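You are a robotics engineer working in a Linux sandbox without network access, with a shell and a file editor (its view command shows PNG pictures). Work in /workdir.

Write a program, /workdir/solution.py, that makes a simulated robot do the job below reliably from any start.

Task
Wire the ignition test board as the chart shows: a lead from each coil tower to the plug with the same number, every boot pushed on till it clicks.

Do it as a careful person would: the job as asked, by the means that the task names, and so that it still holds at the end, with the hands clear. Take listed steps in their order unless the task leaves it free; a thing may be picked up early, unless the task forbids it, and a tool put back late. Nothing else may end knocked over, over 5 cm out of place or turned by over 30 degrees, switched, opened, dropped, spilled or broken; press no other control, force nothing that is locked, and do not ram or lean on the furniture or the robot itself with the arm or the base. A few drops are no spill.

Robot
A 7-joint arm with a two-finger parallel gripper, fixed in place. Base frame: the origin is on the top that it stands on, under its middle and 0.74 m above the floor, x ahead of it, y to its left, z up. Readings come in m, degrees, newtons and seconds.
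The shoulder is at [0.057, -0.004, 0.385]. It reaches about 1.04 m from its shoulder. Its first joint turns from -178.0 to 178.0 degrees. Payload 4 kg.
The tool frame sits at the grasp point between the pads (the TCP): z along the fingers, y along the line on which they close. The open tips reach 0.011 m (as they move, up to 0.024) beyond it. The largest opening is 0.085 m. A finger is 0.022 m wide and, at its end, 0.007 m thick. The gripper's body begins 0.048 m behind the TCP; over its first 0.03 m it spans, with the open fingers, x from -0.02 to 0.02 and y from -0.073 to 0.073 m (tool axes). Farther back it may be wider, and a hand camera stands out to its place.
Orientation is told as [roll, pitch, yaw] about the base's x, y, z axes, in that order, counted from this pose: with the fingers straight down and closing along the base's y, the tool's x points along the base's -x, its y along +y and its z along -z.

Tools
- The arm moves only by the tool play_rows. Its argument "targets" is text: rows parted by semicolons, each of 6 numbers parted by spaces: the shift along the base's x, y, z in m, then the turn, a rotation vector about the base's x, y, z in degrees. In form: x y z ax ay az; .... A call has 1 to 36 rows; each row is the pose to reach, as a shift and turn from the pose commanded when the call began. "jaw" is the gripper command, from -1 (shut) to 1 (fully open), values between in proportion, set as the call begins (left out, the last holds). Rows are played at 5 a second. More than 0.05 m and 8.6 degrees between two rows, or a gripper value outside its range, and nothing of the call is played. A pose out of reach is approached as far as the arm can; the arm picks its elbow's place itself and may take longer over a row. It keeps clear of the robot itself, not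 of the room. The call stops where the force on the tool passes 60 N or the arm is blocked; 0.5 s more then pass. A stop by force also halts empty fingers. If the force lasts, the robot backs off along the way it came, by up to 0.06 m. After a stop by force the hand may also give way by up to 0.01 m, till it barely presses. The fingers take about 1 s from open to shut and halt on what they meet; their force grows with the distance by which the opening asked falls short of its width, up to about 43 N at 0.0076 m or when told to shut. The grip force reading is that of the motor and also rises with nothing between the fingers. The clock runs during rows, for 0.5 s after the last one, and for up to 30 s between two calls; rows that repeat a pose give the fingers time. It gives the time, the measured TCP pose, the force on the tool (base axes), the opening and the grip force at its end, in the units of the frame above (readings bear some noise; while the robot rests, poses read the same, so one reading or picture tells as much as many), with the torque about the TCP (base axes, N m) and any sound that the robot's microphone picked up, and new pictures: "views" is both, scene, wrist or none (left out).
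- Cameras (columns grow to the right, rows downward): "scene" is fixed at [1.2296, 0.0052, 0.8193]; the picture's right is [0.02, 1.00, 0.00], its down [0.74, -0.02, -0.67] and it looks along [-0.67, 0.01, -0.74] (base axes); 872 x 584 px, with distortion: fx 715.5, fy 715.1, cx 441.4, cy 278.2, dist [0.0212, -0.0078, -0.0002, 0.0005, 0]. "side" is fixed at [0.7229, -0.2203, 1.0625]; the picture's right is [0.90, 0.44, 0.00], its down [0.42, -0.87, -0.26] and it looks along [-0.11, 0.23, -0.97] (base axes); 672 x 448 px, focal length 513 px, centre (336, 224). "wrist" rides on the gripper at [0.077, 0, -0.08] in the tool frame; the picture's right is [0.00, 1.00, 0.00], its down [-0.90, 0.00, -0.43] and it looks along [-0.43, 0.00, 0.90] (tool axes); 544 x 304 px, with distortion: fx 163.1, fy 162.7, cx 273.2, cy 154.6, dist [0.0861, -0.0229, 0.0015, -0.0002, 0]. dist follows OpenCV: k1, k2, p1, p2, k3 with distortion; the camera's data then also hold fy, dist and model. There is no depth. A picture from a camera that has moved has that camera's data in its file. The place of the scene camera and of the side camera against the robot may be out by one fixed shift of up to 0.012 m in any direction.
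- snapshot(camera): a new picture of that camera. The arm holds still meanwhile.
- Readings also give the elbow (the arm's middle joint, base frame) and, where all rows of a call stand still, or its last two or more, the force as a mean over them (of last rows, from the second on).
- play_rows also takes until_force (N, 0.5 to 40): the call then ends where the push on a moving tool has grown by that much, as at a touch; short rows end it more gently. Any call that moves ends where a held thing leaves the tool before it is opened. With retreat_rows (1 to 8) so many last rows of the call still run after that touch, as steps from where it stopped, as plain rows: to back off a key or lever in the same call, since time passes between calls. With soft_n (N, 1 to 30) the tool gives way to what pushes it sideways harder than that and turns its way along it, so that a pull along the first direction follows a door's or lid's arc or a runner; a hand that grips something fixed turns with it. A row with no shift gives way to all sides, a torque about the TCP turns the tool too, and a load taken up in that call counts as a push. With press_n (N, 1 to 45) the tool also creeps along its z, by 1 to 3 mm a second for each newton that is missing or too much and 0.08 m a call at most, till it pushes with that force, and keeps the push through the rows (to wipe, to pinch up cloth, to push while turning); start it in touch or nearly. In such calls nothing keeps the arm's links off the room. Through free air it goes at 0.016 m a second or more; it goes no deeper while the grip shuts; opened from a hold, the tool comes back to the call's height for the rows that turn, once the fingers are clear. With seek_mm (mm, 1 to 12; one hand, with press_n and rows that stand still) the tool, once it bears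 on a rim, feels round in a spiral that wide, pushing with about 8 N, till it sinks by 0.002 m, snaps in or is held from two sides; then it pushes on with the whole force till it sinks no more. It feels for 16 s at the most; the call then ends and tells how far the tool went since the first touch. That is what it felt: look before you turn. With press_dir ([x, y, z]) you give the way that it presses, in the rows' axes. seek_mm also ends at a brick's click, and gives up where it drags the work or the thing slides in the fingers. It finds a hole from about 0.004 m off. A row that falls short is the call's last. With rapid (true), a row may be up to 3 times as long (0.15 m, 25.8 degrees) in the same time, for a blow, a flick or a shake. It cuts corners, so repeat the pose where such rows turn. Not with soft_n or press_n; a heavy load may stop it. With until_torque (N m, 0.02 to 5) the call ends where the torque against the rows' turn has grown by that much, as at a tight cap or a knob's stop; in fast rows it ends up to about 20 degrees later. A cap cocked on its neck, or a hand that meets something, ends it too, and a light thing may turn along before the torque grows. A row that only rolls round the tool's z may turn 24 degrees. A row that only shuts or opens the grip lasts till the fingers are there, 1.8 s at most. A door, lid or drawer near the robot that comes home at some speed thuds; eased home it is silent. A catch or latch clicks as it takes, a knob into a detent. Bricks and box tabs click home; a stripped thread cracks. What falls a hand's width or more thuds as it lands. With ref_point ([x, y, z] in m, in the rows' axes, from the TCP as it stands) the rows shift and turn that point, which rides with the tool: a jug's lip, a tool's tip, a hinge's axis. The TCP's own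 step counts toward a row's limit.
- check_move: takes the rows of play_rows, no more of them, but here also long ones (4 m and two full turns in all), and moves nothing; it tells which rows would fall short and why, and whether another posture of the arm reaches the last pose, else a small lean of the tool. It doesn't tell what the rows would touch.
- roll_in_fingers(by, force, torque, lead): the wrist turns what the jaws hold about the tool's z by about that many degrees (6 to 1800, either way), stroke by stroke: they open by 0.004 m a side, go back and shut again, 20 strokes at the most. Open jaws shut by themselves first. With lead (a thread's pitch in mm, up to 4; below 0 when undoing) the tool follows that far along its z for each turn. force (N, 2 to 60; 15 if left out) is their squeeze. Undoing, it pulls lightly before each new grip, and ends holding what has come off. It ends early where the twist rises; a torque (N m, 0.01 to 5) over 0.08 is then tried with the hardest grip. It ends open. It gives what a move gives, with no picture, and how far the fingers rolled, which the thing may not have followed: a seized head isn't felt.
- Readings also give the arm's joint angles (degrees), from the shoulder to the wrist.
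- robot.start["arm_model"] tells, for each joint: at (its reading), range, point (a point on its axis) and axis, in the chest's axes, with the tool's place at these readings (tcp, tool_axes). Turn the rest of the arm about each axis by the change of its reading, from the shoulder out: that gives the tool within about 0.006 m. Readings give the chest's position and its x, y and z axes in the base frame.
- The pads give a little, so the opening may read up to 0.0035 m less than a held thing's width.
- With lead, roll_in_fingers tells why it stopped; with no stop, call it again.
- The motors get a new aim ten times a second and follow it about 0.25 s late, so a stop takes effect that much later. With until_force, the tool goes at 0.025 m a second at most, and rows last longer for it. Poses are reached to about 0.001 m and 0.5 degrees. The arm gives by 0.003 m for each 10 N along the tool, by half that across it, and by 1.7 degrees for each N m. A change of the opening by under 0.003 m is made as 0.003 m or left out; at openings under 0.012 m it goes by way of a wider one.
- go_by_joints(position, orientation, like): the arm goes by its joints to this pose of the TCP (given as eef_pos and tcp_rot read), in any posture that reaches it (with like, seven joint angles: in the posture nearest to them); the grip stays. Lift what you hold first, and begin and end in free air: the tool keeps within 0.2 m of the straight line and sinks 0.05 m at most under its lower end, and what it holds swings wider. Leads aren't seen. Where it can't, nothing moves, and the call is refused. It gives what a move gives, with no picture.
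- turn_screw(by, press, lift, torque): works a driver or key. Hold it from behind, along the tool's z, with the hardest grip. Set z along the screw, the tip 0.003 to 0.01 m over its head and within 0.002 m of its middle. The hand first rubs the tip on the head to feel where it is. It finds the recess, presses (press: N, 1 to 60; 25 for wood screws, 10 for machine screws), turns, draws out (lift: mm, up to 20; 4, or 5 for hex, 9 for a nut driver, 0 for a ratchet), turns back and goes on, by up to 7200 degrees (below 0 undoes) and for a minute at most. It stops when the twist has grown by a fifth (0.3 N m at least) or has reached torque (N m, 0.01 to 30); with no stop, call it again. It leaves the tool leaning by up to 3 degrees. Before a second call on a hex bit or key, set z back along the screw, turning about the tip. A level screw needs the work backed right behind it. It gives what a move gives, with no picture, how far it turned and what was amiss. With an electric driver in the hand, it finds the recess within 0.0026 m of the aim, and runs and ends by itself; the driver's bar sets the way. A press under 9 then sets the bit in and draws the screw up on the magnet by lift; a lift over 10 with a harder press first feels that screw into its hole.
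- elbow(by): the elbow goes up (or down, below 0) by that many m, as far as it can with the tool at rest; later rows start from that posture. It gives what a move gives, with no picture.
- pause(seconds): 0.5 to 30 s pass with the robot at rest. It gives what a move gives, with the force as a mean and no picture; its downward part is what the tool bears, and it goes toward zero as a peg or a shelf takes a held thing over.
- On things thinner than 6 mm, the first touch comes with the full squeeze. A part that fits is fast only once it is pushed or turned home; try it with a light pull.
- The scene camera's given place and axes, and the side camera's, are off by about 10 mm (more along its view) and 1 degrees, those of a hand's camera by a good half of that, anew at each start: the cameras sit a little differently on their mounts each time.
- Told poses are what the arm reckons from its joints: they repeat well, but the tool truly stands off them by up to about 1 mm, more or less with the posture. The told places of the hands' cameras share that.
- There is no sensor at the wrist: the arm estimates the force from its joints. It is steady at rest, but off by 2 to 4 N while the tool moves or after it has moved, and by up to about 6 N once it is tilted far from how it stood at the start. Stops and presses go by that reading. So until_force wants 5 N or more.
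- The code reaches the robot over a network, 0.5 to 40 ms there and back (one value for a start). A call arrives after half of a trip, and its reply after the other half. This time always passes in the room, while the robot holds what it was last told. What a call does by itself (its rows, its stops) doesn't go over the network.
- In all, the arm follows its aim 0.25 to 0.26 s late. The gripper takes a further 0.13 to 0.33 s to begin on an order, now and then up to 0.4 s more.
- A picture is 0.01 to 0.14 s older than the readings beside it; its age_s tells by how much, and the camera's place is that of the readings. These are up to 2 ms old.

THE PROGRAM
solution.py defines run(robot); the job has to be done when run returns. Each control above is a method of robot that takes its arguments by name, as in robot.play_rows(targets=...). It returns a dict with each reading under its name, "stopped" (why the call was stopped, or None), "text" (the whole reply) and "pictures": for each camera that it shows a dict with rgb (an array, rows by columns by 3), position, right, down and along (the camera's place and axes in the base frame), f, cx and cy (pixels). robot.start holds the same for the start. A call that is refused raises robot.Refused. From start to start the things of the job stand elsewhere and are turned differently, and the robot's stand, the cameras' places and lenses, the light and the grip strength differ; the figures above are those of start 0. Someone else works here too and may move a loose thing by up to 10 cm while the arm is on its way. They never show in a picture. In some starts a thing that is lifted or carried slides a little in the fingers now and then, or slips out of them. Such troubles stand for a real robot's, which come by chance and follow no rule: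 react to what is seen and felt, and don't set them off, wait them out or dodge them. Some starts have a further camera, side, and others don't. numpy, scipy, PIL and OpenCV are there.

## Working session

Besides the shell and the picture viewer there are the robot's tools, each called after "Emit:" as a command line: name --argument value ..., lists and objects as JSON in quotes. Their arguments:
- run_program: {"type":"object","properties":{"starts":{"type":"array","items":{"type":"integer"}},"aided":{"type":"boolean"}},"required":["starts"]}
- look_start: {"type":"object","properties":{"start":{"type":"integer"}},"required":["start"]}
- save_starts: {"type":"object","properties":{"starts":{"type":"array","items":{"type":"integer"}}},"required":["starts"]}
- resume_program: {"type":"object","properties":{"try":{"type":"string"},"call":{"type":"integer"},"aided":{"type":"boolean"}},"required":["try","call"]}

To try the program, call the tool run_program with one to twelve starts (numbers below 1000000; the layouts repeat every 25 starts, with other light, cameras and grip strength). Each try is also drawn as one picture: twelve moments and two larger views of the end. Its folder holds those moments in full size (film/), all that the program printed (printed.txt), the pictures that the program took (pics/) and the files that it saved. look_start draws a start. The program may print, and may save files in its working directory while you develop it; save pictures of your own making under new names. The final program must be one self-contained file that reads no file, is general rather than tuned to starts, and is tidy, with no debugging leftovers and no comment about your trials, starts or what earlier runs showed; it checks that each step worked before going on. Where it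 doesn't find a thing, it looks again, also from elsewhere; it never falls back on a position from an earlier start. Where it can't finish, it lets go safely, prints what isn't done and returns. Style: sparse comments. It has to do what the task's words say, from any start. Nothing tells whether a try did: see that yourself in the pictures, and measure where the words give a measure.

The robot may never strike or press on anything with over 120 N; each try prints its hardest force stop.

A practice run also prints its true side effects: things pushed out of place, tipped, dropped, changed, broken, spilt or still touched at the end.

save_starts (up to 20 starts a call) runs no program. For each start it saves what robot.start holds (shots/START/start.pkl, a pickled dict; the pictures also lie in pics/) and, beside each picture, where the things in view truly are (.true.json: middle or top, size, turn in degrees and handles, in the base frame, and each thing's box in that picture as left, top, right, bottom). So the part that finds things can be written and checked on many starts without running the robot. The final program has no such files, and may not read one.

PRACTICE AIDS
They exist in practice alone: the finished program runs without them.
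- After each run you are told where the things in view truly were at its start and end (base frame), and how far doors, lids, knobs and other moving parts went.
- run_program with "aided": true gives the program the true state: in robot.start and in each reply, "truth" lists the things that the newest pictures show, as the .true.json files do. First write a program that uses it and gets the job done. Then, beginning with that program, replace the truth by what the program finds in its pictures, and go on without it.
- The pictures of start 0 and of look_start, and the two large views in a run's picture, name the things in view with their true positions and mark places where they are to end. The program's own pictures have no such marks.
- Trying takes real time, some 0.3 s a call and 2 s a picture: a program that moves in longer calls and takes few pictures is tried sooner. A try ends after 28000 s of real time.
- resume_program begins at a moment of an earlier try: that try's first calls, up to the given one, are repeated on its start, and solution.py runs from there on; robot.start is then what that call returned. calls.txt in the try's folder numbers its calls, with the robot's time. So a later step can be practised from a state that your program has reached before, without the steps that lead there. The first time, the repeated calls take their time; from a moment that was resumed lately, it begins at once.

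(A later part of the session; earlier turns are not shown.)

```bash
cd /workdir && cat src/5_world.py src/6_plan.py
```

```text
def box_distance(points, box, bottom=-1.0):
    x0, x1, y0, y1, top = box
    low, high = np.array([x0, y0, bottom]), np.array([x1, y1, top])
    out = np.maximum(low - points, points - high)
    return norm(np.maximum(out, 0)) + np.minimum(out.max(-1), 0)


def post_distance(points, centre, radius, top):
    aside = np.hypot(points[..., 0] - centre[0], points[..., 1] - centre[1]) - radius
    above = points[..., 2] - top
    return np.hypot(np.maximum(aside, 0), np.maximum(above, 0)) + np.minimum(np.maximum(aside, above), 0)


def segment_distance(points, a, b):
    share = np.clip(dot(points - a, b - a) / dot(b - a, b - a), 0, 1)
    return norm(points - a - share[..., None] * (b - a))


def blocks_distance(local):
    return np.min([box_distance(local, box) for box in (RAIL, COIL, COIL_EARS, BLOCK)], axis=0)


class World:
    """What is known of the bench: the board, the chart, the boots and the cables."""

    def __init__(self, board, shoulder):
        self.board, self.shoulder = board, shoulder
        self.chart = None
        self.loose, self.seated = [], {}
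        self.cloud = np.zeros((0, 3))
        self.lines, self.partner = {}, {}

    @property
    def near(self):
        """The way along the board toward the robot's side."""
        return self.board.R[:, 0] * np.sign(self.board.to_local(self.shoulder)[0])

    def update(self, sights):
        """Replaces what was known of the part of the bench that these pictures show."""
        evidence, count = cable_evidence(sights, self.cloud)
        fresh = cable_cloud(sights, self)
        stays = (count < 2.2) | (evidence > 0.45)
        if len(fresh):
            stays &= cKDTree(fresh).query(self.cloud)[0] > 0.006
        self.cloud = np.vstack([self.cloud[stays], fresh])
        seated = list(self.seated.values())
        found = distinct(filter(self.may_rest, find_boots(sights, fresh, self.loose)), seated)
        found += distinct([b for b in self.loose if b.shown(sights) < 2.2], seated + found)
        self.loose = found
        self.pair_up()

    def may_rest(self, boot):
        points = self.board.to_local([boot.mouth, boot.middle, boot.tail])
        return min(points[:, 2].min(), blocks_distance(points).min()) > 0.002 and self.room_distance(boot.middle) > 0

    def pair_up(self):
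        """Traces the leads; each boot gets its cable's line and, where that was followed through, its partner."""
        wired = {b: self.seated.get((OTHER[kind], number)) for (kind, number), b in self.seated.items()}
        unwired = self.loose + [b for b, mate in wired.items() if mate is None]
        cable = cKDTree(self.cloud)
        self.lines, self.partner, links = {}, {}, []
        for boot in self.loose + list(wired):
            others = [b for b in unwired if b.kind != boot.kind] if boot in unwired else [wired[boot]]
            self.lines[boot], joined = trace(cable, boot, others)
            links += [(cost, boot, other, line) for other, (cost, line) in joined.items() if cost < 90]
        for _, boot, other, line in sorted(links, key=lambda link: link[0]):
            if boot not in self.partner and other not in self.partner:
                self.partner[boot], self.partner[other] = other, boot
                self.lines[boot], self.lines[other] = line, line[::-1]

    def cable_without(self, line):
        return cKDTree(self.cloud[cKDTree(line).query(self.cloud)[0] > 0.0065])

    def covered(self, boot):
        """From 0 to 1, how surely another lead lies across this one."""
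        own, most = self.lines[boot], 0
        for other, line in self.lines.items():
            offset = np.vstack([line, other.middle, other.mouth])[:, None] - own
            rises = offset[(norm(offset[..., :2]) < 0.01) & (np.abs(offset[..., 2]) < 0.03), 2]
            if other not in (boot, self.partner.get(boot)) and len(rises):
                most = max(most, ramp(rises.mean(), 0, 0.004))
        return most

    def is_far(self, boot):
        return (boot.middle - self.board.origin) @ self.near < 0

    def take_up(self, line):
        """Forgets a lead that has been lifted."""
        self.cloud = self.cable_without(line).data
        self.loose = [b for b in self.loose if norm(line[[0, -1]] - b.tail).min() > 0.013]

    def expect_arch(self, a, b):
        """Adds the cable that should now stand between two points."""
        angle = np.linspace(0, np.pi, 40)[:, None]
        height = 0.8 * np.sqrt(max(CABLE_LENGTH ** 2 - dot(b - a, b - a), 0)) / 2
        arch = a + (b - a) * (1 - np.cos(angle)) / 2 + height * np.sin(angle) * UP
        self.cloud = np.vstack([self.cloud, arch])

    def board_distance(self, points):
        local = self.board.to_local(points)
        distance = box_distance(local, PLATE[:4] + (0.08,))
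        near = distance < 0.05
        p = local[near]
        parts = [box_distance(p, PLATE), blocks_distance(p)]
        nearest = np.column_stack([np.abs(np.abs(p[:, 0]) - 0.07), p[:, 1:]])
        parts += [post_distance(nearest, (0.035, PLUGS[0, 1]), *size) for size in ((0.0095, 0.046), (0.0053, 0.079))]
        parts += [post_distance(np.abs(p), TOWERS[1], *size) for size in ((0.0115, 0.057), (0.007, 0.078))]
        distance[near] = np.min(parts, axis=0)
        return distance

    def room_distance(self, points):
        """Distance from the chart, the wall behind it and the robot's own stand."""
        if self.chart is None:
            chart = box_distance(self.board.to_local(points), (-0.36, 0.36, 0.1, 0.5, 0.28))
        else:
            p = self.chart.to_local(points)
            face = p[..., 2] * np.sin(CHART_LEAN) - p[..., 1] * np.cos(CHART_LEAN)
            box = box_distance(p, (-CHART_HALF_WIDTH, CHART_HALF_WIDTH, 0, CHART_DEPTH, CHART_HEIGHT))
            chart = np.maximum(face, box) - 0.006
        wall = 0.36 - self.board.to_local(points)[..., 1]
        return np.min([chart, wall, box_distance(points, (-0.1, 0.125, -0.125, 0.21, 0.105), 0.06),
                       post_distance(points, (0, 0), 0.1, 0.07), post_distance(points, (0.06, 0), 0.055, 0.45),
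                       post_distance(points, (-0.055, 0.17), 0.04, 2.0)], axis=0)

    def boot_distance(self, points, without=()):
        distance = np.ones(points.shape[:-1])
        low = points[..., 2] < 0.25
        p, nearest = points[low], distance[low]
        for boot in self.loose + list(self.seated.values()):
            if boot not in without:
                near = np.abs(p - boot.middle).max(-1) < 0.13
                nearest[near] = np.minimum(nearest[near], boot.distance(p[near]))
        distance[low] = nearest
        return distance

    def gaps(self, points, radii, without=()):
        """Gap between each sphere and the hard things."""
        return np.min([points[..., 2], self.board_distance(points), self.room_distance(points) - 0.004,
                       self.boot_distance(points, without)], axis=0) - radii

    def ground_cost(self, points, without=()):
        """How bad each point of the bench is as a place for a boot that is to be picked up again."""
        local = self.board.to_local(points)
        reach = norm((points - self.shoulder)[..., :2])
        room = np.min([blocks_distance(local * [1, 1, 0]), self.room_distance(points + 0.07 * UP) - 0.02,
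                       self.boot_distance(points + 0.01 * UP, without) + 0.01], axis=0)
        cost = 20 * np.maximum(0.24 - reach, 0) + 30 * np.maximum(reach - 0.58, 0) + 70 * np.maximum(0.055 - room, 0)
        cost += 15 * np.maximum(-0.15 - local[..., 1], 0)
        on_bench = (local[..., 1] > -0.185) & (np.abs(local[..., 0]) < 0.52)
        return np.where(on_bench & (room > 0.02) & (reach < 0.68), cost, np.inf)


def brushing(points, radii, cable, margin):
    """How badly each set of spheres gets into the cables."""
    depth = np.maximum(margin + radii + CABLE_RADIUS - cable.query(points, distance_upper_bound=0.06 + margin)[0], 0)
    return (depth + 25 * np.maximum(depth - margin, 0) ** 2).sum(-1)


def arm_spheres(kin, q, spheres):
    points = np.concatenate([spheres_at(spheres, *kin.forward(q)[:2]), kin.link_points(q)], -2)
    return points, np.r_[spheres[:, 3], np.full(points.shape[-2] - len(spheres), kin.LINK_RADIUS)]


def best_way(world, kin, start, goal, spheres, cable, heights, hazard=None, without=()):
    """The cost and the postures of the best of a family of ways between two postures."""
    share = np.linspace(0, 1, 25)
    lifts = ramp(np.minimum(share, 1 - share), 0, 0.22)[:, None]
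    seeds, places = [], []
    for progress in (share[:, None], ramp(share, 0.14, 0.86)[:, None]):
        line = start + progress * (goal - start)
        curved, axes = kin.forward(line)[:2]
        asides = 0, -0.1 * world.board.R[:, 1], 0.12 * world.near, -0.1 * axes[..., 2]
        for base, aside, height in itertools.product((curved, curved[0] + progress * (curved[-1] - curved[0])),
                                                     asides, heights):
            seeds.append(line)
            places.append(base + lifts * (aside + np.maximum(height - (base + aside)[:, 2:], 0) * UP))
    seeds, places = np.array(seeds), np.array(places)
    q, error = kin.follow(seeds, places, kin.forward(seeds)[1], 5)
    jumps = np.abs(np.diff(q, axis=1)).max((1, 2))
    good = (error.max(1) < 0.004) & (jumps < 0.2 + np.abs(goal - start).max() / 10)
    q, places = q[good], places[good]
    costs = norm(np.diff(places, axis=1)).sum(1) + 2 * np.minimum(kin.strain(q), 3).mean(1)
    if hazard:
        costs += hazard(places)
    best = np.inf, None
    ends = np.linspace(0, 1, 2 * len(share) - 1)
    for i in np.argsort(costs):
        if costs[i] > best[0] - 0.15:
            break
        way = np.vstack([np.stack([q[i, :-1], (q[i, :-1] + q[i, 1:]) / 2], 1).reshape(-1, 7), goal])
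        points, radii = arm_spheres(kin, way, spheres)
        cost = costs[i] + 5 * brushing(points, radii, cable, 0.015).sum()
        if cost < best[0]:
            gap = world.gaps(points, radii, without).min(-1)
            allowed = np.minimum(gap[0] + 0.08 * ends, gap[-1] + 0.08 * ends[::-1]) - 0.003
            cost += 3 * np.maximum(np.minimum(allowed, 0.04) - gap, 0).sum()
            if cost < best[0] and np.all(gap >= np.minimum(allowed, 0.015)):
                best = cost, way
    return best


def free_way(world, arm, goal):
    return best_way(world, arm.kin, arm.q, goal, hand_spheres(arm.opening), cKDTree(world.cloud),
                    (0, 0.17, 0.25, 0.33, 0.4, 0.48))


def viewpoints(world, arm, random, patch, earlier, rolled, keep_out):
    """Postures from which the hand camera sees a patch (centre, radius, distance, facing) unlike the earlier ones."""
    centre, radius, distance, facing = patch
    count, kin = 3000, arm.kin
    plane = frame(facing, world.board.R[:, 0])
    targets = centre + radius * np.vstack([np.zeros(3), heading(np.arange(6) * np.pi / 3)]) @ plane.T
    slant = np.radians(65) * np.sqrt(random.random((count, 1)))
    away = (np.sin(slant) * heading(random.uniform(0, 2 * np.pi, count)) + np.cos(slant) * UP) @ plane.T
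    stretch = random.uniform(0.85, 1.6, count)
    eyes = centre + away * distance * stretch[:, None]
    camera = frame(-away + random.normal(0, 0.3, (count, 3)), heading(random.uniform(0, 2 * np.pi, count)))
    camera[::2] = turn(random.normal(0, 0.25, (count // 2, 3))) @ arm.R @ CAMERA_AXES
    local = (targets - eyes[:, None]) @ camera
    x, y = np.moveaxis(local[..., :2] / np.maximum(local[..., 2:], 1e-3), -1, 0)
    shown = (np.abs(x) < 1.3) & (y > -0.8) & (y < np.where(np.abs(x) < 0.25, 0.5, 0.18))
    rays = targets + np.linspace(0.15, 0.9, 8)[:, None, None, None] * (eyes[:, None] - targets)
    shown &= np.all(world.room_distance(rays) > np.minimum(world.room_distance(targets), 0.005), axis=0)
    axes = camera @ CAMERA_AXES.T
    positions = eyes - axes @ CAMERA_AT
    cost = 5 * (1 - shown.mean(1)) + 3 * stretch + 0.8 * slant[:, 0] ** 2
    cost += np.maximum(0.8 * norm(rotvec_of(axes @ arm.R.T)), 2.5 * norm(positions - arm.position))
    for view in earlier:
        cost += 6 * np.exp(-(norm(away - unit(view.position - centre)) / 0.38) ** 2)
        cost += rolled * np.exp(-(norm(camera[..., 0] - view.R[:, 0]) / 0.6) ** 2)
    keep = shown[:, 0] & (shown.mean(1) > 0.5)
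    q, strain = kin.postures(positions[keep], axes[keep])
    cost = np.where(strain < 1.2, cost[keep, None] + strain + 0.3 * norm(q - arm.q), np.inf)
    q, cost = q[np.arange(len(q)), cost.argmin(1)], cost.min(1, initial=np.inf)
    order, cable = np.argsort(cost)[:np.isfinite(cost).sum()], cKDTree(world.cloud)
    for first in range(0, len(order), 100):
        batch = q[order[first:first + 100]]
        points, radii = arm_spheres(kin, batch, hand_spheres(FULL_OPENING))
        free = (world.gaps(points, radii).min(-1) > 0.04) & (brushing(points, radii, cable, 0.03) == 0)
        if keep_out:
            free &= (box_distance(world.board.to_local(points), keep_out) - radii).min(-1) > 0
        yield from batch[free]
SEAT_DEPTH = {"grey": 0.0175, "black": 0.033}
GRIP_PLACES = {"grey": (0.016, 0.021), "black": (0.024, 0.034, 0.044)}
GRIP_SLANTS = [(np.radians(slant), side) for side, slants in ((1, (15, 25, 35, 45, 52)), (-1, (5, 15, 25)))
               for slant in slants]
CABLE_SLANTS = [(side * np.radians(slant), side) for side in (1, -1) for slant in (-20, 0, 20, 35, 48, 60)]
APPROACH, HOVER, LIFT = 0.06, 0.05, 0.07
# The free boot of a lead that hangs from its other, upright boot is this far aside and below.
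HANG_ASIDE, HANG_DROP = 0.1, {"grey": 0.25, "black": 0.2}
TETHER = 0.36


def hand_axes(axis, outward, slant, side):
    """Tool axes for a hold across an axis from one side of it; side 1 has the camera toward the axis' head."""
    cos, sin = np.cos(slant)[..., None], np.sin(slant)[..., None]
    return frame(sin * axis - cos * outward, np.asarray(side)[..., None] * (cos * axis + sin * outward))


def level(v):
    return unit(v * [1, 1, 0])


def inside_of(line):
    """1 where a line turns to the left, seen from above, and -1 where it turns to the right."""
    steps = np.diff(line, axis=0)
    return np.sign(np.cross(steps[:-1], steps[1:])[:, 2].sum() + 1e-12)


class Grip:
    """Where a boot sits in the tool frame, and the side to which its cable bends."""

    def __init__(self, kind, mouth, axis, bend):
        self.kind, self.mouth, self.axis, self.bend = kind, mouth, axis, bend

    def spheres(self):
        line = self.mouth - np.arange(0.008, BOOT_LENGTH[self.kind], 0.012)[:, None] * self.axis
        return np.vstack([hand_spheres(2 * BOOT_RADIUS[self.kind]),
                          np.column_stack([line, np.full(len(line), BOOT_RADIUS[self.kind])])])

    def upright(self, mouth, yaw):
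        """The tool poses that hold the boot upright with its mouth at a point."""
        R = frame(-UP, heading(yaw)) @ frame(self.axis, np.array([0.0, 1.0, 0.0])).T
        return mouth - R @ self.mouth, R


def reaching(world, kin, position, R, shifts):
    """For each pose its best posture after the last of some shifts, and its worst strain over them all."""
    if len(position) == 0:
        return np.zeros((0, 7)), np.zeros(0)
    q, strain = kin.postures(position, R)
    q, strain = q[np.arange(len(q)), strain.argmin(1)], np.where(np.isfinite(strain.min(1)), 0, np.inf)
    for shift in shifts:
        moved, error = kin.follow(q, position + shift, R, 6)
        clear = world.gaps(kin.link_points(moved), kin.LINK_RADIUS).min(-1) > 0.04
        strain = np.maximum(strain, np.where(clear & (error < 0.001), kin.strain(moved), np.inf))
    return moved, strain


def crowding(world, spheres, points, cable, without, least):
    """The cost of the hand's nearness to other things, over a few stations of each of its moves."""
    gap = world.gaps(points, spheres[:, 3], without)
    body = gap[..., spheres[:, 2] < -0.015].min((1, 2))
    cost = np.where(gap.min((1, 2)) > least, 100 * np.maximum(0.013 - body, 0), np.inf)
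    return cost + 10 * brushing(points, spheres[:, 3], cable, 0.004).sum(1)


def insertions(world, kin, grip, seat, cable, without):
    """The ways to push a held boot onto its seat: their costs, turns about the vertical and hovering postures."""
    yaws = np.radians(np.arange(0, 360, 12))
    position, R = grip.upright(seat, yaws)
    spheres = hand_spheres(2 * BOOT_RADIUS[grip.kind] + 0.01)
    shifts = [-APPROACH * R[..., 2], -0.025 * R[..., 2], 0 * UP, 0.02 * UP, HOVER * UP]
    cost = crowding(world, spheres, np.stack([spheres_at(spheres, position + s, R) for s in shifts], 1), cable, without, 0.001)
    free = np.isfinite(cost)
    q, strain = reaching(world, kin, position[free], R[free], [shifts[0][free], -0.005 * UP, shifts[-1]])
    good = np.isfinite(strain)
    return (cost[free] + strain)[good], yaws[free][good], q[good]


class Grasps:
    """The possible grasps of a round part, out of a set of places on it and slants of the hand."""

    def __init__(self, world, kin, centres, axes, radius, slants, cable, without):
        rolls = np.radians(np.arange(0, 360, 12))
        place, shape, roll = grid(range(len(centres)), range(len(slants)), range(len(rolls))).T
        slant, side = np.array(slants)[shape].T
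        across = frame(axes, UP + 1e-3 * world.board.R[:, 0])[place]
        R = hand_axes(axes[place], apply(across, heading(rolls[roll])), slant, side)
        spare = np.array([0.016, 0.009])
        shut, *opened = [hand_spheres(2 * radius + extra) for extra in (0, *spare)]
        tips = np.vstack([s[s[:, 2] > 0.015] for s in (shut, opened[0])])
        depth = np.full(len(R), 0.014)
        for _ in range(5):
            position = centres[place] - depth[:, None] * R[..., 2]
            depth += np.maximum(0.0012 - world.gaps(spheres_at(tips, position, R), tips[:, 3], without).min(1), 0)
        bite = (tip_reach(2 * radius) - depth) * np.cos(slant) + PAD_HALF_WIDTH * np.abs(np.sin(slant))
        bite -= 0.0048 if radius > CABLE_RADIUS else 0
        keep = np.flatnonzero((bite > 0) & (R[:, 2, 2] < 0.1))
        position, R = (centres[place] - depth[:, None] * R[..., 2])[keep], R[keep]
        costs = []
        for extra, spheres in zip(spare, opened):
            points = np.stack([spheres_at(spheres, position - back * R[..., 2], R) for back in (0, 0.02, APPROACH)]
                              + [spheres_at(shut, position, R)], 1)
            fingers = spheres[:, 2] > -0.015
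            caught = brushing(points[:, [0, 3]][..., fingers, :], spheres[fingers, 3], cable, 0.001).sum(1)
            costs.append(crowding(world, spheres, points, cable, without, 0.0005) + 90 * caught + 70 * (spare[0] - extra))
        cost = np.min(costs, axis=0) + 350 * np.maximum(0.0045 - bite[keep], 0)
        free = np.flatnonzero(np.isfinite(cost))
        q, strain = reaching(world, kin, position[free], R[free], [0 * UP, LIFT * UP, -APPROACH * R[free][..., 2]])
        good = np.isfinite(strain)
        chosen = free[good]
        self.q, self.cost, self.position, self.R = q[good], cost[chosen] + strain[good], position[chosen], R[chosen]
        self.opening = 2 * radius + spare[np.argmin(costs, axis=0)][chosen]
        self.place, self.shape = place[keep][chosen], shape[keep][chosen]

    def grip(self, i, boot, line):
        bend = inside_of(line) * unit(np.cross(boot.axis, UP))
        return Grip(boot.kind, (boot.mouth - self.position[i]) @ self.R[i], boot.axis @ self.R[i], bend @ self.R[i])


def landings(world, seat, without):
    """Open spots on the robot's side for the free boot of a lead that is fixed at this seat, and their costs."""
    angle, length = grid(np.radians(np.arange(0, 360, 10)), np.arange(0.17, 0.31, 0.025)).T
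    spots = seat * [1, 1, 0] + length[:, None] * heading(angle)
    inward = spots - 0.05 * heading(angle)
    cost = 0.6 * (world.ground_cost(spots, without) + world.ground_cost(inward, without)) + 60 * (length - 0.21) ** 2
    cost += 25 * np.maximum(0.12 - (spots - world.board.origin) @ world.near, 0)
    standing = cKDTree(world.cloud[world.cloud[:, 2] > 0.06])
    cost += 25 * brushing(inward[:, None] + np.array([0.08, 0.14, 0.2])[:, None] * UP, 0.03, standing, 0.02)
    best = np.argsort(cost)[:min(40, np.isfinite(cost).sum())]
    return spots[best], cost[best]


def landing_costs(grip, yaws, seat, spots, costs):
    """For each turn of the hand and each spot, the cost of leaving the free boot there."""
    R = grip.upright(seat, yaws)[1]
    toward = level(spots - seat)
    return costs + 2.5 * (1 - level(level(R @ grip.bend) + 0.6 * level(R[..., 2])) @ toward.T) + 6 * np.maximum(-level(R[..., 2]) @ toward.T - 0.5, 0)


def plan_pick(world, kin, boot, seat, first, noise):
    """The cost, the grasps and the best one among them for taking a boot to its seat."""
    line = world.lines[boot]
    places = np.array(GRIP_PLACES[boot.kind])[:, None]
    grasps = Grasps(world, kin, boot.mouth - places * boot.axis, np.tile(boot.axis, (len(places), 1)), boot.radius,
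                    GRIP_SLANTS, world.cable_without(line[:3]), [boot])
    grasps.cost += noise(len(grasps.cost))
    cable, lead = world.cable_without(line), [boot, world.partner.get(boot)] if first else [boot]
    spots = landings(world, seat, lead) if first else None
    total = np.full(len(grasps.cost), np.inf)
    for i in np.argsort(grasps.cost):
        if grasps.cost[i] > total.min() - 0.1:
            break
        if np.isfinite(total[i]):
            continue
        costs, yaws, q = insertions(world, kin, grasps.grip(i, boot, line), seat, cable, lead)
        for j in np.flatnonzero((grasps.place == grasps.place[i]) & (grasps.shape == grasps.shape[i])):
            cost = grasps.cost[j] + costs + 0.2 * norm(grasps.q[j] - q)
            if first:
                cost += landing_costs(grasps.grip(j, boot, line), yaws, seat, *spots).min(1, initial=1e3)
            total[j] = cost.min(initial=1e3)
    return (total.min(), grasps, total.argmin()) if total.min(initial=np.inf) < 1e3 else (np.inf, grasps, None)


def hanging_hazard(world, length):
    """The cost of dragging a hanging lead over the bench, or through what stands on it."""
    standing = cKDTree(world.cloud[world.cloud[:, 2] > 0.06])

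    def hazard(places):
        column = places[..., None, :] - np.linspace(0.3, 1, 4)[:, None] * length * UP
        cost = 0.6 * brushing(column, 0.04, standing, 0.02).sum(1)
        cost += np.maximum(0.08 - world.room_distance(column), 0).sum((1, 2))
        cost += 2 * np.maximum(-0.16 - world.board.to_local(places)[..., 1], 0).sum(1)
        return cost + 50 * (norm(np.diff(places[..., :2], axis=1)) * np.maximum(length + 0.06 - places[:, 1:, 2], 0)).sum(1)

    return hazard


def tether_hazard(anchor, length, rise):
    """The cost of pulling a fixed cable taut, less a reward for passing high."""
    def hazard(places):
        stretch = norm(places - anchor)
        return 25 * np.maximum(stretch - np.maximum(length, stretch[:, :1]), 0).sum(1) - rise * places[..., 2].mean(1)

    return hazard


def plan_first_carry(world, kin, start, grip, seat):
    """The way to let a held lead hang over an open spot, the lower pose where its free boot rests, and the hand's turn."""
    cable, spheres, drop = cKDTree(world.cloud), grip.spheres(), HANG_DROP[grip.kind]
    costs, yaws, hovering = insertions(world, kin, grip, seat, cable, [])
    spots, spot_costs = landings(world, seat, [])
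    rough = (costs + 0.2 * norm(hovering - start))[:, None] + landing_costs(grip, yaws, seat, spots, spot_costs)
    turn_of, spot_of = np.unravel_index(np.argsort(rough, axis=None)[:80], rough.shape)
    if len(turn_of) == 0:
        return None
    hover, R = grip.upright(seat + HOVER * UP, yaws[turn_of])
    low = spots[spot_of] - HANG_ASIDE * level(level(R @ grip.bend) + 0.6 * level(R[..., 2])) + (drop - 0.03) * UP - R @ grip.mouth
    stations = [hover + share * (low - hover) for share in (0.25, 0.5, 0.75, 1)] + [low + 0.06 * UP, low + 0.13 * UP]
    q, cost = hovering[turn_of], rough[turn_of, spot_of]
    for position in stations:
        q, error = kin.follow(q, position, R, 6)
        points, radii = arm_spheres(kin, q, spheres)
        cost += np.where((error < 0.002) & (world.gaps(points, radii).min(-1) > 0.01), kin.strain(q) / 4, np.inf)
        cost += 6 * brushing(points, radii, cable, 0.008)
    options = [(*best_way(world, kin, start, q[i], spheres, cable, (0.3, 0.38, 0.46), hanging_hazard(world, drop)), i)
               for i in np.argsort(cost)[:4] if np.isfinite(cost[i])]
    _, way, i = min(options, key=lambda option: 0.5 * option[0] + cost[option[2]], default=(0, None, 0))
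    return None if way is None else (way, low[i], yaws[turn_of[i]], spots[spot_of[i]])


def plan_second_carry(world, kin, start, grip, seat, anchor):
    """The way for a boot whose lead is fixed at its other end, and the hand's turn at the seat."""
    cable = cKDTree(world.cloud)
    costs, yaws, hovering = insertions(world, kin, grip, seat, cable, [])
    costs += 0.2 * norm(hovering - start)
    costs += 8 * np.maximum(0.1 - level(grip.upright(seat, yaws)[1][..., 2]) @ level(anchor - seat), 0)
    hazard = tether_hazard(anchor, TETHER, 2.0 * len(world.seated))
    options = [(*best_way(world, kin, start, hovering[i], grip.spheres(), cable, (0.17, 0.22, 0.27, 0.32, 0.37), hazard), i)
               for i in np.argsort(costs)[:4]]
    _, way, i = min(options, key=lambda option: 0.5 * option[0] + costs[option[2]], default=(0, None, 0))
    return None if way is None else (way, yaws[i])


def plan_cable_pick(world, kin, line, wanted, noise):
    """Grasps of a cable near a wanted distance along its line: the grasps, the best one and its distance."""
    lengths = np.r_[0, np.cumsum(norm(np.diff(line, axis=0)))]
    seen = cKDTree(world.cloud).query(line)[0] < 0.004
    places = np.array([i for i in range(3, len(line) - 3, 2) if seen[i - 1:i + 2].all() and abs(lengths[i] - wanted) < 0.15])
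    if len(places) == 0:
        return None
    centres = np.array([world.cloud[norm(world.cloud - line[i]) < 0.0075].mean(0) for i in places])
    centres[:, 2] = np.maximum(centres[:, 2], CABLE_RADIUS + 0.0005)
    grasps = Grasps(world, kin, centres, unit(line[places + 2] - line[places - 2]), CABLE_RADIUS, CABLE_SLANTS,
                    world.cable_without(line), [])
    if len(grasps.cost) == 0:
        return None
    cost = grasps.cost + noise(len(grasps.cost)) + 14 * np.abs(lengths[places] - wanted)[grasps.place]
    cost += 3 * np.abs(grasps.R[:, 2, 1]) + 20 * np.maximum(-0.19 - world.board.to_local(centres)[:, 1], 0)[grasps.place]
    return grasps, cost.argmin(), lengths[places][grasps.place[cost.argmin()]]


def parkings(world):
    """Places on the robot's side to lay a lead down: where its boots touch, the way it is laid, and the costs."""
    x, y, angle = grid(np.arange(0.14, 0.47, 0.02), np.arange(-0.18, 0.1, 0.02), np.radians(np.arange(0, 360, 15))).T
    spots = world.board.origin + x[:, None] * world.near + y[:, None] * world.board.R[:, 1]
    ways = heading(angle)
    sides = np.array([-0.025, 0.025])[:, None, None] * np.cross(UP, ways)[:, None, None]
    body = spots[:, None, None] + sides + np.arange(0, 0.29, 0.04)[:, None] * ways[:, None, None]
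    local = world.board.to_local(body)
    cost = world.ground_cost(body[:, :, :3]).mean((1, 2)) + 10 * np.maximum(-0.1 - y, 0)
    cost += 25 * brushing(body[:, :, :3], 0.015, cKDTree(world.cloud), 0).sum(1)
    cost += 8 * np.maximum(0.03 - world.boot_distance(body[:, :, 3:] + 0.01 * UP), 0).sum((1, 2))
    cost += 6 * np.maximum(-0.19 - local[..., 1], 0).sum((1, 2))
    fits = (blocks_distance(local) > 0.01) & (world.room_distance(body + 0.07 * UP) > 0.03) & (local[..., 1] > -0.25)
    cost[~(fits & (np.abs(local[..., 0]) < 0.55)).all((1, 2))] = np.inf
    best = np.argsort(cost)[:min(60, np.isfinite(cost).sum())]
    return spots[best], ways[best], cost[best]


def plan_laying(world, kin, start, spheres, high, low, R, costs, hazard):
    """Out of some pairs of a high and a low pose, the way to the best one's high pose, and its index."""
    if len(costs) == 0:
        return None, 0
    cable = cKDTree(world.cloud)
    q, strain = kin.postures(low, R)
    q, cost = q[np.arange(len(q)), strain.argmin(1)], costs + strain.min(1)
    for share in np.linspace(0, 1, 6):
        q, error = kin.follow(q, low + share * (high - low), R, 6)
        points, radii = arm_spheres(kin, q, spheres)
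        cost += np.where((error < 0.002) & (world.gaps(points, radii).min(-1) > 0.004), kin.strain(q) / 4, np.inf)
        cost += 6 * brushing(points, radii, cable, 0.008)
    cost += 0.2 * norm(q - start)
    options = [(*best_way(world, kin, start, q[i], spheres, cable, high[i, 2] + np.array([-0.06, 0, 0.08]), hazard), i)
               for i in np.argsort(cost)[:4] if np.isfinite(cost[i])]
    return min(options, key=lambda option: 0.5 * option[0] + cost[option[2]], default=(0, None, 0))[1:]
```

```bash
cd /workdir && cat src/7_job.py; cat dev/hooks.py
```

```text
OVER_BOARD = (-0.17, 0.17, -0.17, 0.08, 0.33)
HELD_WIDTH = {"grey": (0.012, 0.025), "black": (0.01, 0.022), "cable": (0.0012, 0.009)}


class Job:
    def __init__(self, robot):
        self.robot = robot
        self.arm = Arm(robot)
        self.kin = self.arm.kin
        self.random = np.random.default_rng(1)
        self.world = self.error = None
        self.seats = {}
        self.setbacks = 0

    def noise(self, count):
        """Random costs that make each new attempt differ from the last."""
        return self.random.random(count) * min(0.6 * self.setbacks, 2.5)

    def travel(self, goals):
        """Takes the empty hand to the first of some postures that has an easy way, else to the easiest."""
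        arm, best = self.arm, (np.inf, None)
        for goal in goals:
            best = min(best, free_way(self.world, arm, goal), key=lambda option: option[0])
            if best[0] < 1.5:
                break
        if best[1] is not None:
            return arm.run(best[1])
        if arm.position[2] < 0.3:
            arm.move(arm.position + 0.04 * UP - 0.02 * arm.R[:, 2], None, 0.005, until_force=12)
        return False

    def pictures(self, centre, radius, distance, facing=UP, rolled=0.0, keep_out=None):
        """Yields hand camera pictures of a patch of the bench, each from another side."""
        arm, earlier = self.arm, []
        for _ in range(14):
            goals = viewpoints(self.world, arm, self.random, (centre, radius, distance, facing), earlier, rolled, keep_out)
            if self.travel(itertools.islice(goals, 0, 16, 4)):
                if arm.opening < FULL_OPENING - 0.004:
                    arm.set_opening(FULL_OPENING)
                earlier.append(View(arm.snapshot("wrist")))
                yield earlier[-1].picture

    def sights(self, count, *patch, **options):
        pictures = itertools.islice(self.pictures(*patch, **options), count)
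        return [Sight(p, self.error, self.world.board) for p in pictures]

    def look(self, count, *patch, **options):
        sights = self.sights(count, *patch, **options)
        if len(sights) < 3:
            return
        world = self.world
        for key, boot in list(world.seated.items()):
            if boot.shown(sights) > 3 and boot.evidence(sights) < 0.3:
                closer = self.sights(5, boot.middle, 0.03, 0.2)
                if closer and boot.shown(closer) > 3 and boot.evidence(closer) < 0.3:
                    del world.seated[key]
        world.update(sights)

    def find_the_board(self):
        self.arm.move(self.arm.position * [1, 1, 0] + 0.37 * UP, jaw=1.0)
        rough = find_board(View(self.arm.snapshot("scene")))
        if rough is None:
            raise Unfinished("the board was not found")
        self.world = World(rough, self.kin.shoulder)
        pictures, result = [], None
        for picture in self.pictures(rough.to_base([0.03, -0.03, 0.05]), 0.11, 0.21, UP, 2.5):
            pictures.append(picture)
            result = calibrate(pictures, rough) if len(pictures) >= 6 else None
            if result:
                break
        if not result:
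            raise Unfinished("the board could not be measured")
        self.error, board = result
        self.world.board = board
        sights = [Sight(p, self.error, board) for p in pictures]
        towers, _ = read_numbers([(s, board) for s in sights], TOWERS * [1.97, 1, 0] + [0, 0.001, 0.05], True)
        plugs, _ = read_numbers([(s, board) for s in sights], PLUGS * [1, 0, 0] + [0, -0.1415, 0.03], False)
        for kind, numbers, tips in (("grey", towers, TOWERS), ("black", plugs, PLUGS)):
            for number, tip in zip(numbers, tips):
                self.seats[kind, number] = board.to_base(tip) - SEAT_DEPTH[kind] * UP
        facing = board.R @ unit([0, -1, 1.2])
        self.world.chart = find_chart(self.sights(2, board.to_base([0, 0.15, 0.1]), 0.14, 0.32, facing), board)[0]

    def survey(self, *sides):
        """Looks over the robot's side of the board (1), the board itself (0) or its far side (-1)."""
        world = self.world
        for side in sides:
            if side:
                self.look(6, world.board.to_base([0, -0.07, 0]) + 0.32 * side * world.near, 0.16, 0.27)
            else:
                self.look(6, world.board.to_base([0, -0.05, 0.13]), 0.15, 0.27, keep_out=OVER_BOARD)

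    def found_again(self, boot):
        same = [b for b in self.world.loose if b.kind == boot.kind and norm(b.middle - boot.middle) < 0.02]
        return same[0] if same else None

    def holds(self, kind):
        return HELD_WIDTH[kind][0] < self.arm.opening < HELD_WIDTH[kind][1]

    def take(self, grasps, i, boot=None):
        """Grasps a boot, or else a cable, and lifts it a little; False where the fingers don't hold it."""
        arm, position, R = self.arm, grasps.position[i], grasps.R[i]
        kind = boot.kind if boot else "cable"
        arm.set_opening(grasps.opening[i])
        if not self.travel([grasps.q[i]]):
            return False
        if boot:
            sights = 6 * [Sight(arm.snapshot("wrist"), self.error, self.world.board, arm.opening)]
            if boot.shown(sights) > 3 and boot.evidence(sights) < 0.3:
                return False
        arm.move(position - 0.02 * R[:, 2], R, 0.015)
        arm.move(position + (0 if boot else 0.0015) * R[:, 2], R, 0.005, until_force=12)
        arm.set_opening(0)
        if self.holds(kind):
            arm.move(position + LIFT * UP, R, 0.015)
        if self.holds(kind):
            return True
        self.let_go(grasps.opening[i])
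        return False

    def let_go(self, opening):
        arm = self.arm
        arm.move(arm.position, arm.R)
        arm.set_opening(opening)
        arm.move(arm.position - APPROACH * arm.R[:, 2], None, 0.015)

    def push_on(self, grip, seat, yaw):
        """Feels for the socket and pushes the boot on; True once it has clicked."""
        arm, depth = self.arm, SEAT_DEPTH[grip.kind]
        position, R = grip.upright(seat, yaw)
        clicks = arm.clicks
        for shift in (0, 0.005, -0.005, 0.01, -0.01):
            aim = position + shift * level(R[:, 2])
            arm.move(aim + (depth + 0.01) * UP, R, 0.015)
            if not self.holds(grip.kind):
                break
            arm.move(aim - 0.014 * UP, R, 0.003, until_force=20)
            if arm.clicks == clicks and arm.position[2] < aim[2] + depth - 0.007:
                arm.move(aim - 0.02 * UP, R, 0.003, until_force=30)
            if arm.clicks > clicks:
                return True
            arm.move(arm.position * [1, 1, 0] + (aim[2] + depth + 0.01) * UP, R, 0.005, until_force=25)
        return False

    def put_aside(self, grip, seat, hazard):
        """Stands a boot that could not be fitted on an open spot."""
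        arm = self.arm
        spots, costs = landings(self.world, seat, [])
        spot, yaw = grid(range(len(spots)), np.radians(np.arange(0, 360, 30))).T
        low, R = grip.upright(spots[spot.astype(int)] + 0.025 * UP, yaw)
        way, i = plan_laying(self.world, self.kin, arm.q, grip.spheres(), low + 0.13 * UP, low, R,
                             costs[spot.astype(int)], hazard)
        if way is not None and arm.run(way, 0.03, 6):
            arm.move(low[i], R[i], 0.005, until_force=10)

    def fit(self, boot, key, fixed=None):
        """Takes a boot to its tower or plug and pushes it on; fixed is the lead's other boot where that is on."""
        world, arm, seat = self.world, self.arm, self.seats[key]
        _, grasps, i = plan_pick(world, self.kin, boot, seat, not fixed, self.noise)
        if i is None or not self.take(grasps, i, boot):
            return False
        grip = grasps.grip(i, boot, world.lines[boot])
        world.take_up(world.lines[boot])
        if fixed:
            other_end, hazard = fixed.tail, tether_hazard(fixed.tail, TETHER, 0)
            way, yaw = plan_second_carry(world, self.kin, arm.q, grip, seat, fixed.tail) or (None, 0)
            there = way is not None and arm.run(way, 0.03, 6)
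        else:
            hazard = None
            way, low, yaw, other_end = plan_first_carry(world, self.kin, arm.q, grip, seat) or (None, 0, 0, seat)
            there = (way is not None and arm.run(way, 0.03, 6) and arm.move(low, None, 0.015)
                     and arm.move(*grip.upright(seat + HOVER * UP, yaw), 0.015))
        done = there and self.push_on(grip, seat, yaw)
        if not done and self.holds(boot.kind):
            self.put_aside(grip, seat, hazard)
        self.let_go(2 * boot.radius + 0.012)
        if done:
            world.seated[key] = Boot(boot.kind, seat, -UP)
            world.expect_arch(world.seated[key].tail, other_end)
            self.look(6, (seat + other_end) / 2 * [1, 1, 0] + 0.13 * UP, 0.15, 0.27, keep_out=OVER_BOARD)
        else:
            self.survey(0, 1)
        return done

    def move_by_cable(self, boot, wanted, poses):
        """Takes a cable at about a distance from its boot and lays it down by the best of the poses offered."""
        world, arm, line = self.world, self.arm, self.world.lines[boot]
        pick = plan_cable_pick(world, self.kin, line, wanted, self.noise)
        if pick is None or not self.take(*pick[:2]):
            return False
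        world.take_up(line)
        high, low, R, costs, hazard = poses(pick[2])
        way, i = plan_laying(world, self.kin, arm.q, hand_spheres(arm.opening), high, low, R, costs, hazard)
        laid = way is not None and arm.run(way, 0.03, 6) and self.holds("cable") and arm.move(low[i], R[i], 0.015)
        laid = laid and self.holds("cable")
        self.let_go(0.025)
        return laid

    def park(self, boot):
        """Moves a whole lead to the robot's side of the board."""
        world = self.world
        self.look(5, world.lines[boot].mean(0), 0.12, 0.19)
        boot = self.found_again(boot)
        if boot is None:
            return False

        def poses(held):
            hang = max(held + BOOT_LENGTH[boot.kind], CABLE_LENGTH - held + BOOT_LENGTH[OTHER[boot.kind]]) - 0.03
            spots, ways, costs = parkings(world)
            legs = np.sign((boot.tail - self.arm.position) @ self.arm.R[:, 1])
            return (spots - 0.02 * ways + (hang + 0.07) * UP, spots + (hang - 0.03) * ways + 0.045 * UP,
                    frame(-UP, legs * np.cross(ways, UP)), costs, hanging_hazard(world, hang))

        laid = self.move_by_cable(boot, CABLE_LENGTH / 2, poses)
        self.survey(*((1,) if laid else (-1, 0, 1)))
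        return laid

    def shift_free_end(self, fixed):
        """Moves the free boot of a half fitted lead to an open spot."""
        world = self.world

        def poses(held):
            hang = CABLE_LENGTH - held + BOOT_LENGTH[OTHER[fixed.kind]] - 0.02
            spots, costs = landings(world, fixed.mouth, [])
            spot, yaw = grid(range(len(spots)), np.radians(np.arange(0, 360, 30))).T
            spots, costs = spots[spot.astype(int)], costs[spot.astype(int)]
            high = spots + (hang + 0.06) * UP
            costs = costs + 40 * np.maximum(norm(high - fixed.tail) - 0.85 * held, 0)
            hanging, tether = hanging_hazard(world, hang), tether_hazard(fixed.tail, 0.85 * held, 0)
            return (high, spots + 0.08 * level(fixed.mouth - spots) + 0.65 * hang * UP, frame(-UP, heading(yaw)), costs,
                    lambda places: hanging(places) + tether(places))

        self.move_by_cable(fixed, CABLE_LENGTH - 0.1, poses)
        self.survey(0, 1)

    def free_end(self, fixed):
        """The loose boot that belongs to a fitted one."""
        world = self.world
        if world.partner.get(fixed) in world.loose:
            return world.partner[fixed]
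        spare = [b for b in world.loose if b.kind != fixed.kind and b not in world.partner
                 and norm(b.tail - fixed.tail) < TETHER and world.lines[b][:, 2].max() > 0.1]
        return spare[0] if len(spare) == 1 else None

    def finish_lead(self, fixed, key):
        boot = self.free_end(fixed)
        if boot:
            self.look(4, boot.middle, 0.06, 0.17)
        else:
            self.look(6, self.world.lines[fixed][-1], 0.12, 0.22)
        boot = self.free_end(fixed)
        if boot and self.fit(boot, key, fixed):
            return True
        if self.setbacks % 2 and fixed in self.world.seated.values():
            self.shift_free_end(fixed)
        elif not boot:
            self.survey(0, 1)
        return False

    def start_lead(self, number):
        """Fits the first boot of the lead that lies best, or else moves a lead to where it can be taken."""
        world = self.world
        far = [b for b in world.loose if world.is_far(b)]
        options = []
        for kind, extra in (("grey", 0.0), ("black", 4.0)):
            for boot in far if far and not world.seated else world.loose:
                if boot.kind == kind and min(options, default=(np.inf,))[0] > extra + 1.5:
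                    cost = plan_pick(world, self.kin, boot, self.seats[kind, number], True, self.noise)[0]
                    options.append((cost + extra + 3 * world.covered(boot), len(options), boot))
        cost, _, boot = min(options, default=(np.inf, 0, None))
        others = [b for b in far if not np.isfinite(cost) or b not in (boot, world.partner.get(boot))]
        if far and not world.seated and (others or cost > 5 + self.setbacks):
            return self.park(min(others or far, key=lambda b: world.covered(b) + self.noise(1)[0]))
        if np.isfinite(cost):
            self.look(4, boot.middle, 0.06, 0.17)
            boot = self.found_again(boot)
            if boot and self.fit(boot, (boot.kind, number)):
                return True
        elif world.loose and self.park(world.loose[self.random.integers(len(world.loose))]):
            return False
        self.survey(*((1,) if self.setbacks % 3 < 2 else (-1, 0, 1)))
        return False

    def open_numbers(self):
        """The leads still to do, from the far side on; the one from the nearest back tower has to cross and goes last."""
        near, back = self.world.near, self.world.board.R[:, 1]
        order = sorted(DIGITS, key=lambda n: self.seats["grey", n] @ (back + (0.5 if n in (2, 4) else -0.5) * near))
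        return [n for n in order if any((kind, n) not in self.world.seated for kind in OTHER)]

    def wire(self):
        self.find_the_board()
        self.survey(1, -1)
        seated = self.world.seated
        for _ in range(40):
            numbers = self.open_numbers()
            if not numbers or self.setbacks > 9:
                break
            begun = [(kind, n) for kind, n in seated if n in numbers]
            if begun:
                kind, number = begun[0]
                done = self.finish_lead(seated[kind, number], (OTHER[kind], number))
            else:
                done = self.start_lead(numbers[0])
            self.setbacks = 0 if done else self.setbacks + 1
        if self.open_numbers():
            raise Unfinished(f"leads {sorted(self.open_numbers())} are not wired")


def run(robot):
    job = Job(robot)
    try:
        job.wire()
        print("All four leads are on and have clicked.")
    except Unfinished as reason:
        print(f"Not done: {reason}.")
import pickle, time, sys, traceback
np.set_printoptions(precision=3,suppress=True,linewidth=200)
LOG=open('log.txt','w')
def say(*a): print(*a,file=LOG,flush=True)
class Proxy:
    def __init__(s,r): s.r=r; s.start=r.start; s.Refused=r.Refused; s.n=0; s.last=None; s.clock=0; s.log=open('replies.txt','w')
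    def __getattr__(s,name):
        f=getattr(s.r,name)
        def g(**k):
            s.n+=1
            try: out=f(**k)
            except s.Refused as e: say('REFUSED',s.n,name,e); raise
            s.last=out; s.clock=out.get('clock',s.clock)
            for p in out.get('pictures',{}).values(): p['truth']=out.get('truth')
            kk={a:(b if a!='targets' else len(b.split(';'))) for a,b in k.items()} if name!='go_by_joints' else ''
            s.log.write(f"#{s.n} {name} {kk}\n{out['text']}\n"); s.log.flush()
            heard=[l for l in out['text'].splitlines() if l.startswith('heard')]
            if out.get('stopped') or heard or 'out of reach' in out['text'] or name=='go_by_joints' or norm(np.array(out.get('contact_force',[0,0,0])))>12:
                say('   !',s.n,name,kk,str(out.get('stopped'))[:50],heard,'SHORT' if 'out of reach' in out['text'] else '',out.get('eef_pos'),out.get('contact_force'),out.get('grip_width'))
            return out
        return g
T0=time.time(); LOOKS=[0]
def boot_rec(b): return (b.kind,b.mouth,b.axis,b.quality)
def world_rec(w):
    return dict(board=w.board.pose,shoulder=w.shoulder,chart=w.chart and w.chart.pose,loose=[boot_rec(b) for b in w.loose],seated={k:boot_rec(b) for k,b in w.seated.items()},cloud=w.cloud.copy())
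def cm(p): return str(np.round(JOB.world.board.to_local(p)*100).astype(int)).replace('[ ','[').replace('  ',' ')
def stamp(): return f'#{JOB.robot.n} t{JOB.robot.clock:.0f}/{time.time()-T0:.0f}/{time.process_time():.0f}'
_update=World.update
def update(w,sights,*a):
    before=world_rec(w); r=_update(w,sights,*a); LOOKS[0]+=1
    pickle.dump(dict(before=before,after=world_rec(w),pics=[s.picture for s in sights],error=JOB.error,q=JOB.arm.q,call=JOB.robot.n,seats=JOB.seats),open(f'look{LOOKS[0]:02d}.pkl','wb'))
    say(f'look {LOOKS[0]} {stamp()} n{len(sights)}:',' '.join(f"{b.kind[0]}{cm(b.middle)}{b.quality:.2f}{'S' if w.partner.get(b) in w.seated.values() else 'P' if b in w.partner else ''}" for b in w.loose))
    return r
World.update=update
_init=Job.__init__
def init(s,robot):
    global JOB; JOB=s; pickle.dump(robot.start,open('start.pkl','wb')); _init(s,Proxy(robot))
Job.__init__=init
def brief(x):
    if isinstance(x,Boot): return x.kind[0]+cm(x.middle)
    if isinstance(x,Grasps): return 'G'
    if isinstance(x,np.ndarray): return cm(x) if x.shape==(3,) else f'<{len(x)}>'
    if isinstance(x,float): return f'{x:.2f}'
    if isinstance(x,tuple): return '('+' '.join(brief(y) for y in x)+')'
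    if isinstance(x,(int,str,np.integer,bool,np.bool_)) or x is None: return str(x)
    return ''
def logged(name):
    f=getattr(Job,name)
    def g(s,*a,**k):
        if name in ('start_lead','finish_lead','park','shift_free_end','put_aside','fit'): say(f'{name}',*[brief(x) for x in a],stamp(),'setbacks',s.setbacks)
        if name=='take': G,i=a[:2]; say(f'  take cost {G.cost[i]:.2f} at {cm(G.position[i])} z{s.world.board.R.T@G.R[i][:,2]} y{s.world.board.R.T@G.R[i][:,1]} place {G.place[i]} shape {G.shape[i]}')
        if name=='push_on': R=a[0].upright(a[1],a[2])[1]; say(f'  push_on hand z{s.world.board.R.T@R[:,2]} bend{s.world.board.R.T@R@a[0].bend}')
        r=f(s,*a,**k)
        if name in ('take','push_on','fit','move_by_cable'): say(f'  {name} -> {r} {stamp()} w {s.arm.opening} q {np.degrees(s.arm.q).round()}')
        return r
    setattr(Job,name,g)
for n in ('take','push_on','fit','start_lead','finish_lead','park','shift_free_end','put_aside','move_by_cable'): logged(n)
def logged_fn(name):
    f=globals()[name]
    def g(*a,**k):
        r=f(*a,**k); say(f'    {name}',*[brief(x) for x in a if isinstance(x,Boot)],'->',brief(r)); return r
    globals()[name]=g
for n in ('plan_pick','plan_first_carry','plan_second_carry','plan_cable_pick','plan_laying'): logged_fn(n)
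_run=Arm.run
def arm_run(s,way,*a):
    r=_run(s,way,*a)
    if a or not r:
        p=s.kin.forward(way)[0]; say(f'    way {"carry" if a else "free"} ->',r,' '.join(cm(x) for x in p[::8]),f'w {s.opening}',stamp())
        if a and SPY: s.snapshot('scene')
    return r
Arm.run=arm_run
SPY=True
_main=run
def run(robot):
    try: _main(robot)
    except Exception: say(traceback.format_exc()); print(traceback.format_exc()[-300:])
    say('END',stamp(),sorted(JOB.world.seated))
SPY=False; CAP=700
HELD=[None]; REC=[]
def spy(tag,grip=None,**extra):
    arm=JOB.arm; r=JOB.robot.play_rows(targets='0 0 0 0 0 0',views='both'); T=[x for x in r.get('truth') or [] if 'boot' in x['name']]
    rec=dict(tag=tag,p=arm.position,R=arm.R,w=arm.opening,pics=r['pictures'],truth=r.get('truth'),error=JOB.error,board=JOB.world.board.pose,call=JOB.robot.n,**extra)
    grip=grip or HELD[0]; line=f'      spy {tag} #{JOB.robot.n} w{arm.opening}'
    if grip and T:
        rec['grip']=(grip.kind,grip.mouth,grip.axis,grip.bend)
        mid=arm.position+arm.R@(grip.mouth-BOOT_LENGTH[grip.kind]/2*grip.axis); t=min(T,key=lambda x:norm(x['centre']-mid))
        a=arm.R@grip.axis; y=arm.R[:,1]; n=np.cross(y,a); n*=np.sign(n@arm.R[:,2]); d=(t['centre']-mid)*1e3
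        line+=f" along {d@a:.0f} side {d@y:.0f} out {d@n:.0f} tilt {t['tilt']}/{np.degrees(np.arccos(abs(a[2]))):.0f} yaw {t['yaw']}"
        line+=' others '+' '.join(cm(np.array(x['centre']))+f"t{x['tilt']}" for x in T if x is not t and x['name']!=t['name'] and norm(x['centre']-mid)<.42 and not (abs(x['centre'][2]-.084)<.003) and (x['tilt']<86 or x['centre'][2]>.02))
    say(line); pickle.dump(rec,open(f'spy{JOB.robot.n:04d}.pkl','wb'))
_take=Job.take
def take(s,G,i,boot=None):
    HELD[0]=G.grip(i,boot,s.world.lines[boot]) if boot else None
    r=_take(s,G,i,boot)
    if r and boot: spy('lifted')
    return r
Job.take=take
_so=Arm.set_opening
def so(s,o):
    if o==0 and HELD[0]: spy('open')
    _so(s,o)
    if o==0 and HELD[0]: spy('shut')
Arm.set_opening=so
_run2=Arm.run
def run2(s,way,*a):
    r=_run2(s,way,*a)
    if a and HELD[0]: spy('carried')
    return r
Arm.run=run2
_push=Job.push_on
def push(s,grip,seat,yaw):
    spy('hover',seat=seat); r=_push(s,grip,seat,yaw); spy('pushed',seat=seat,ok=r); HELD[0]=None
    return r
Job.push_on=push
_on=Job.open_numbers
def on(s):
    if s.robot.clock>CAP: raise Unfinished('time cap')
    return _on(s)
Job.open_numbers=on
```

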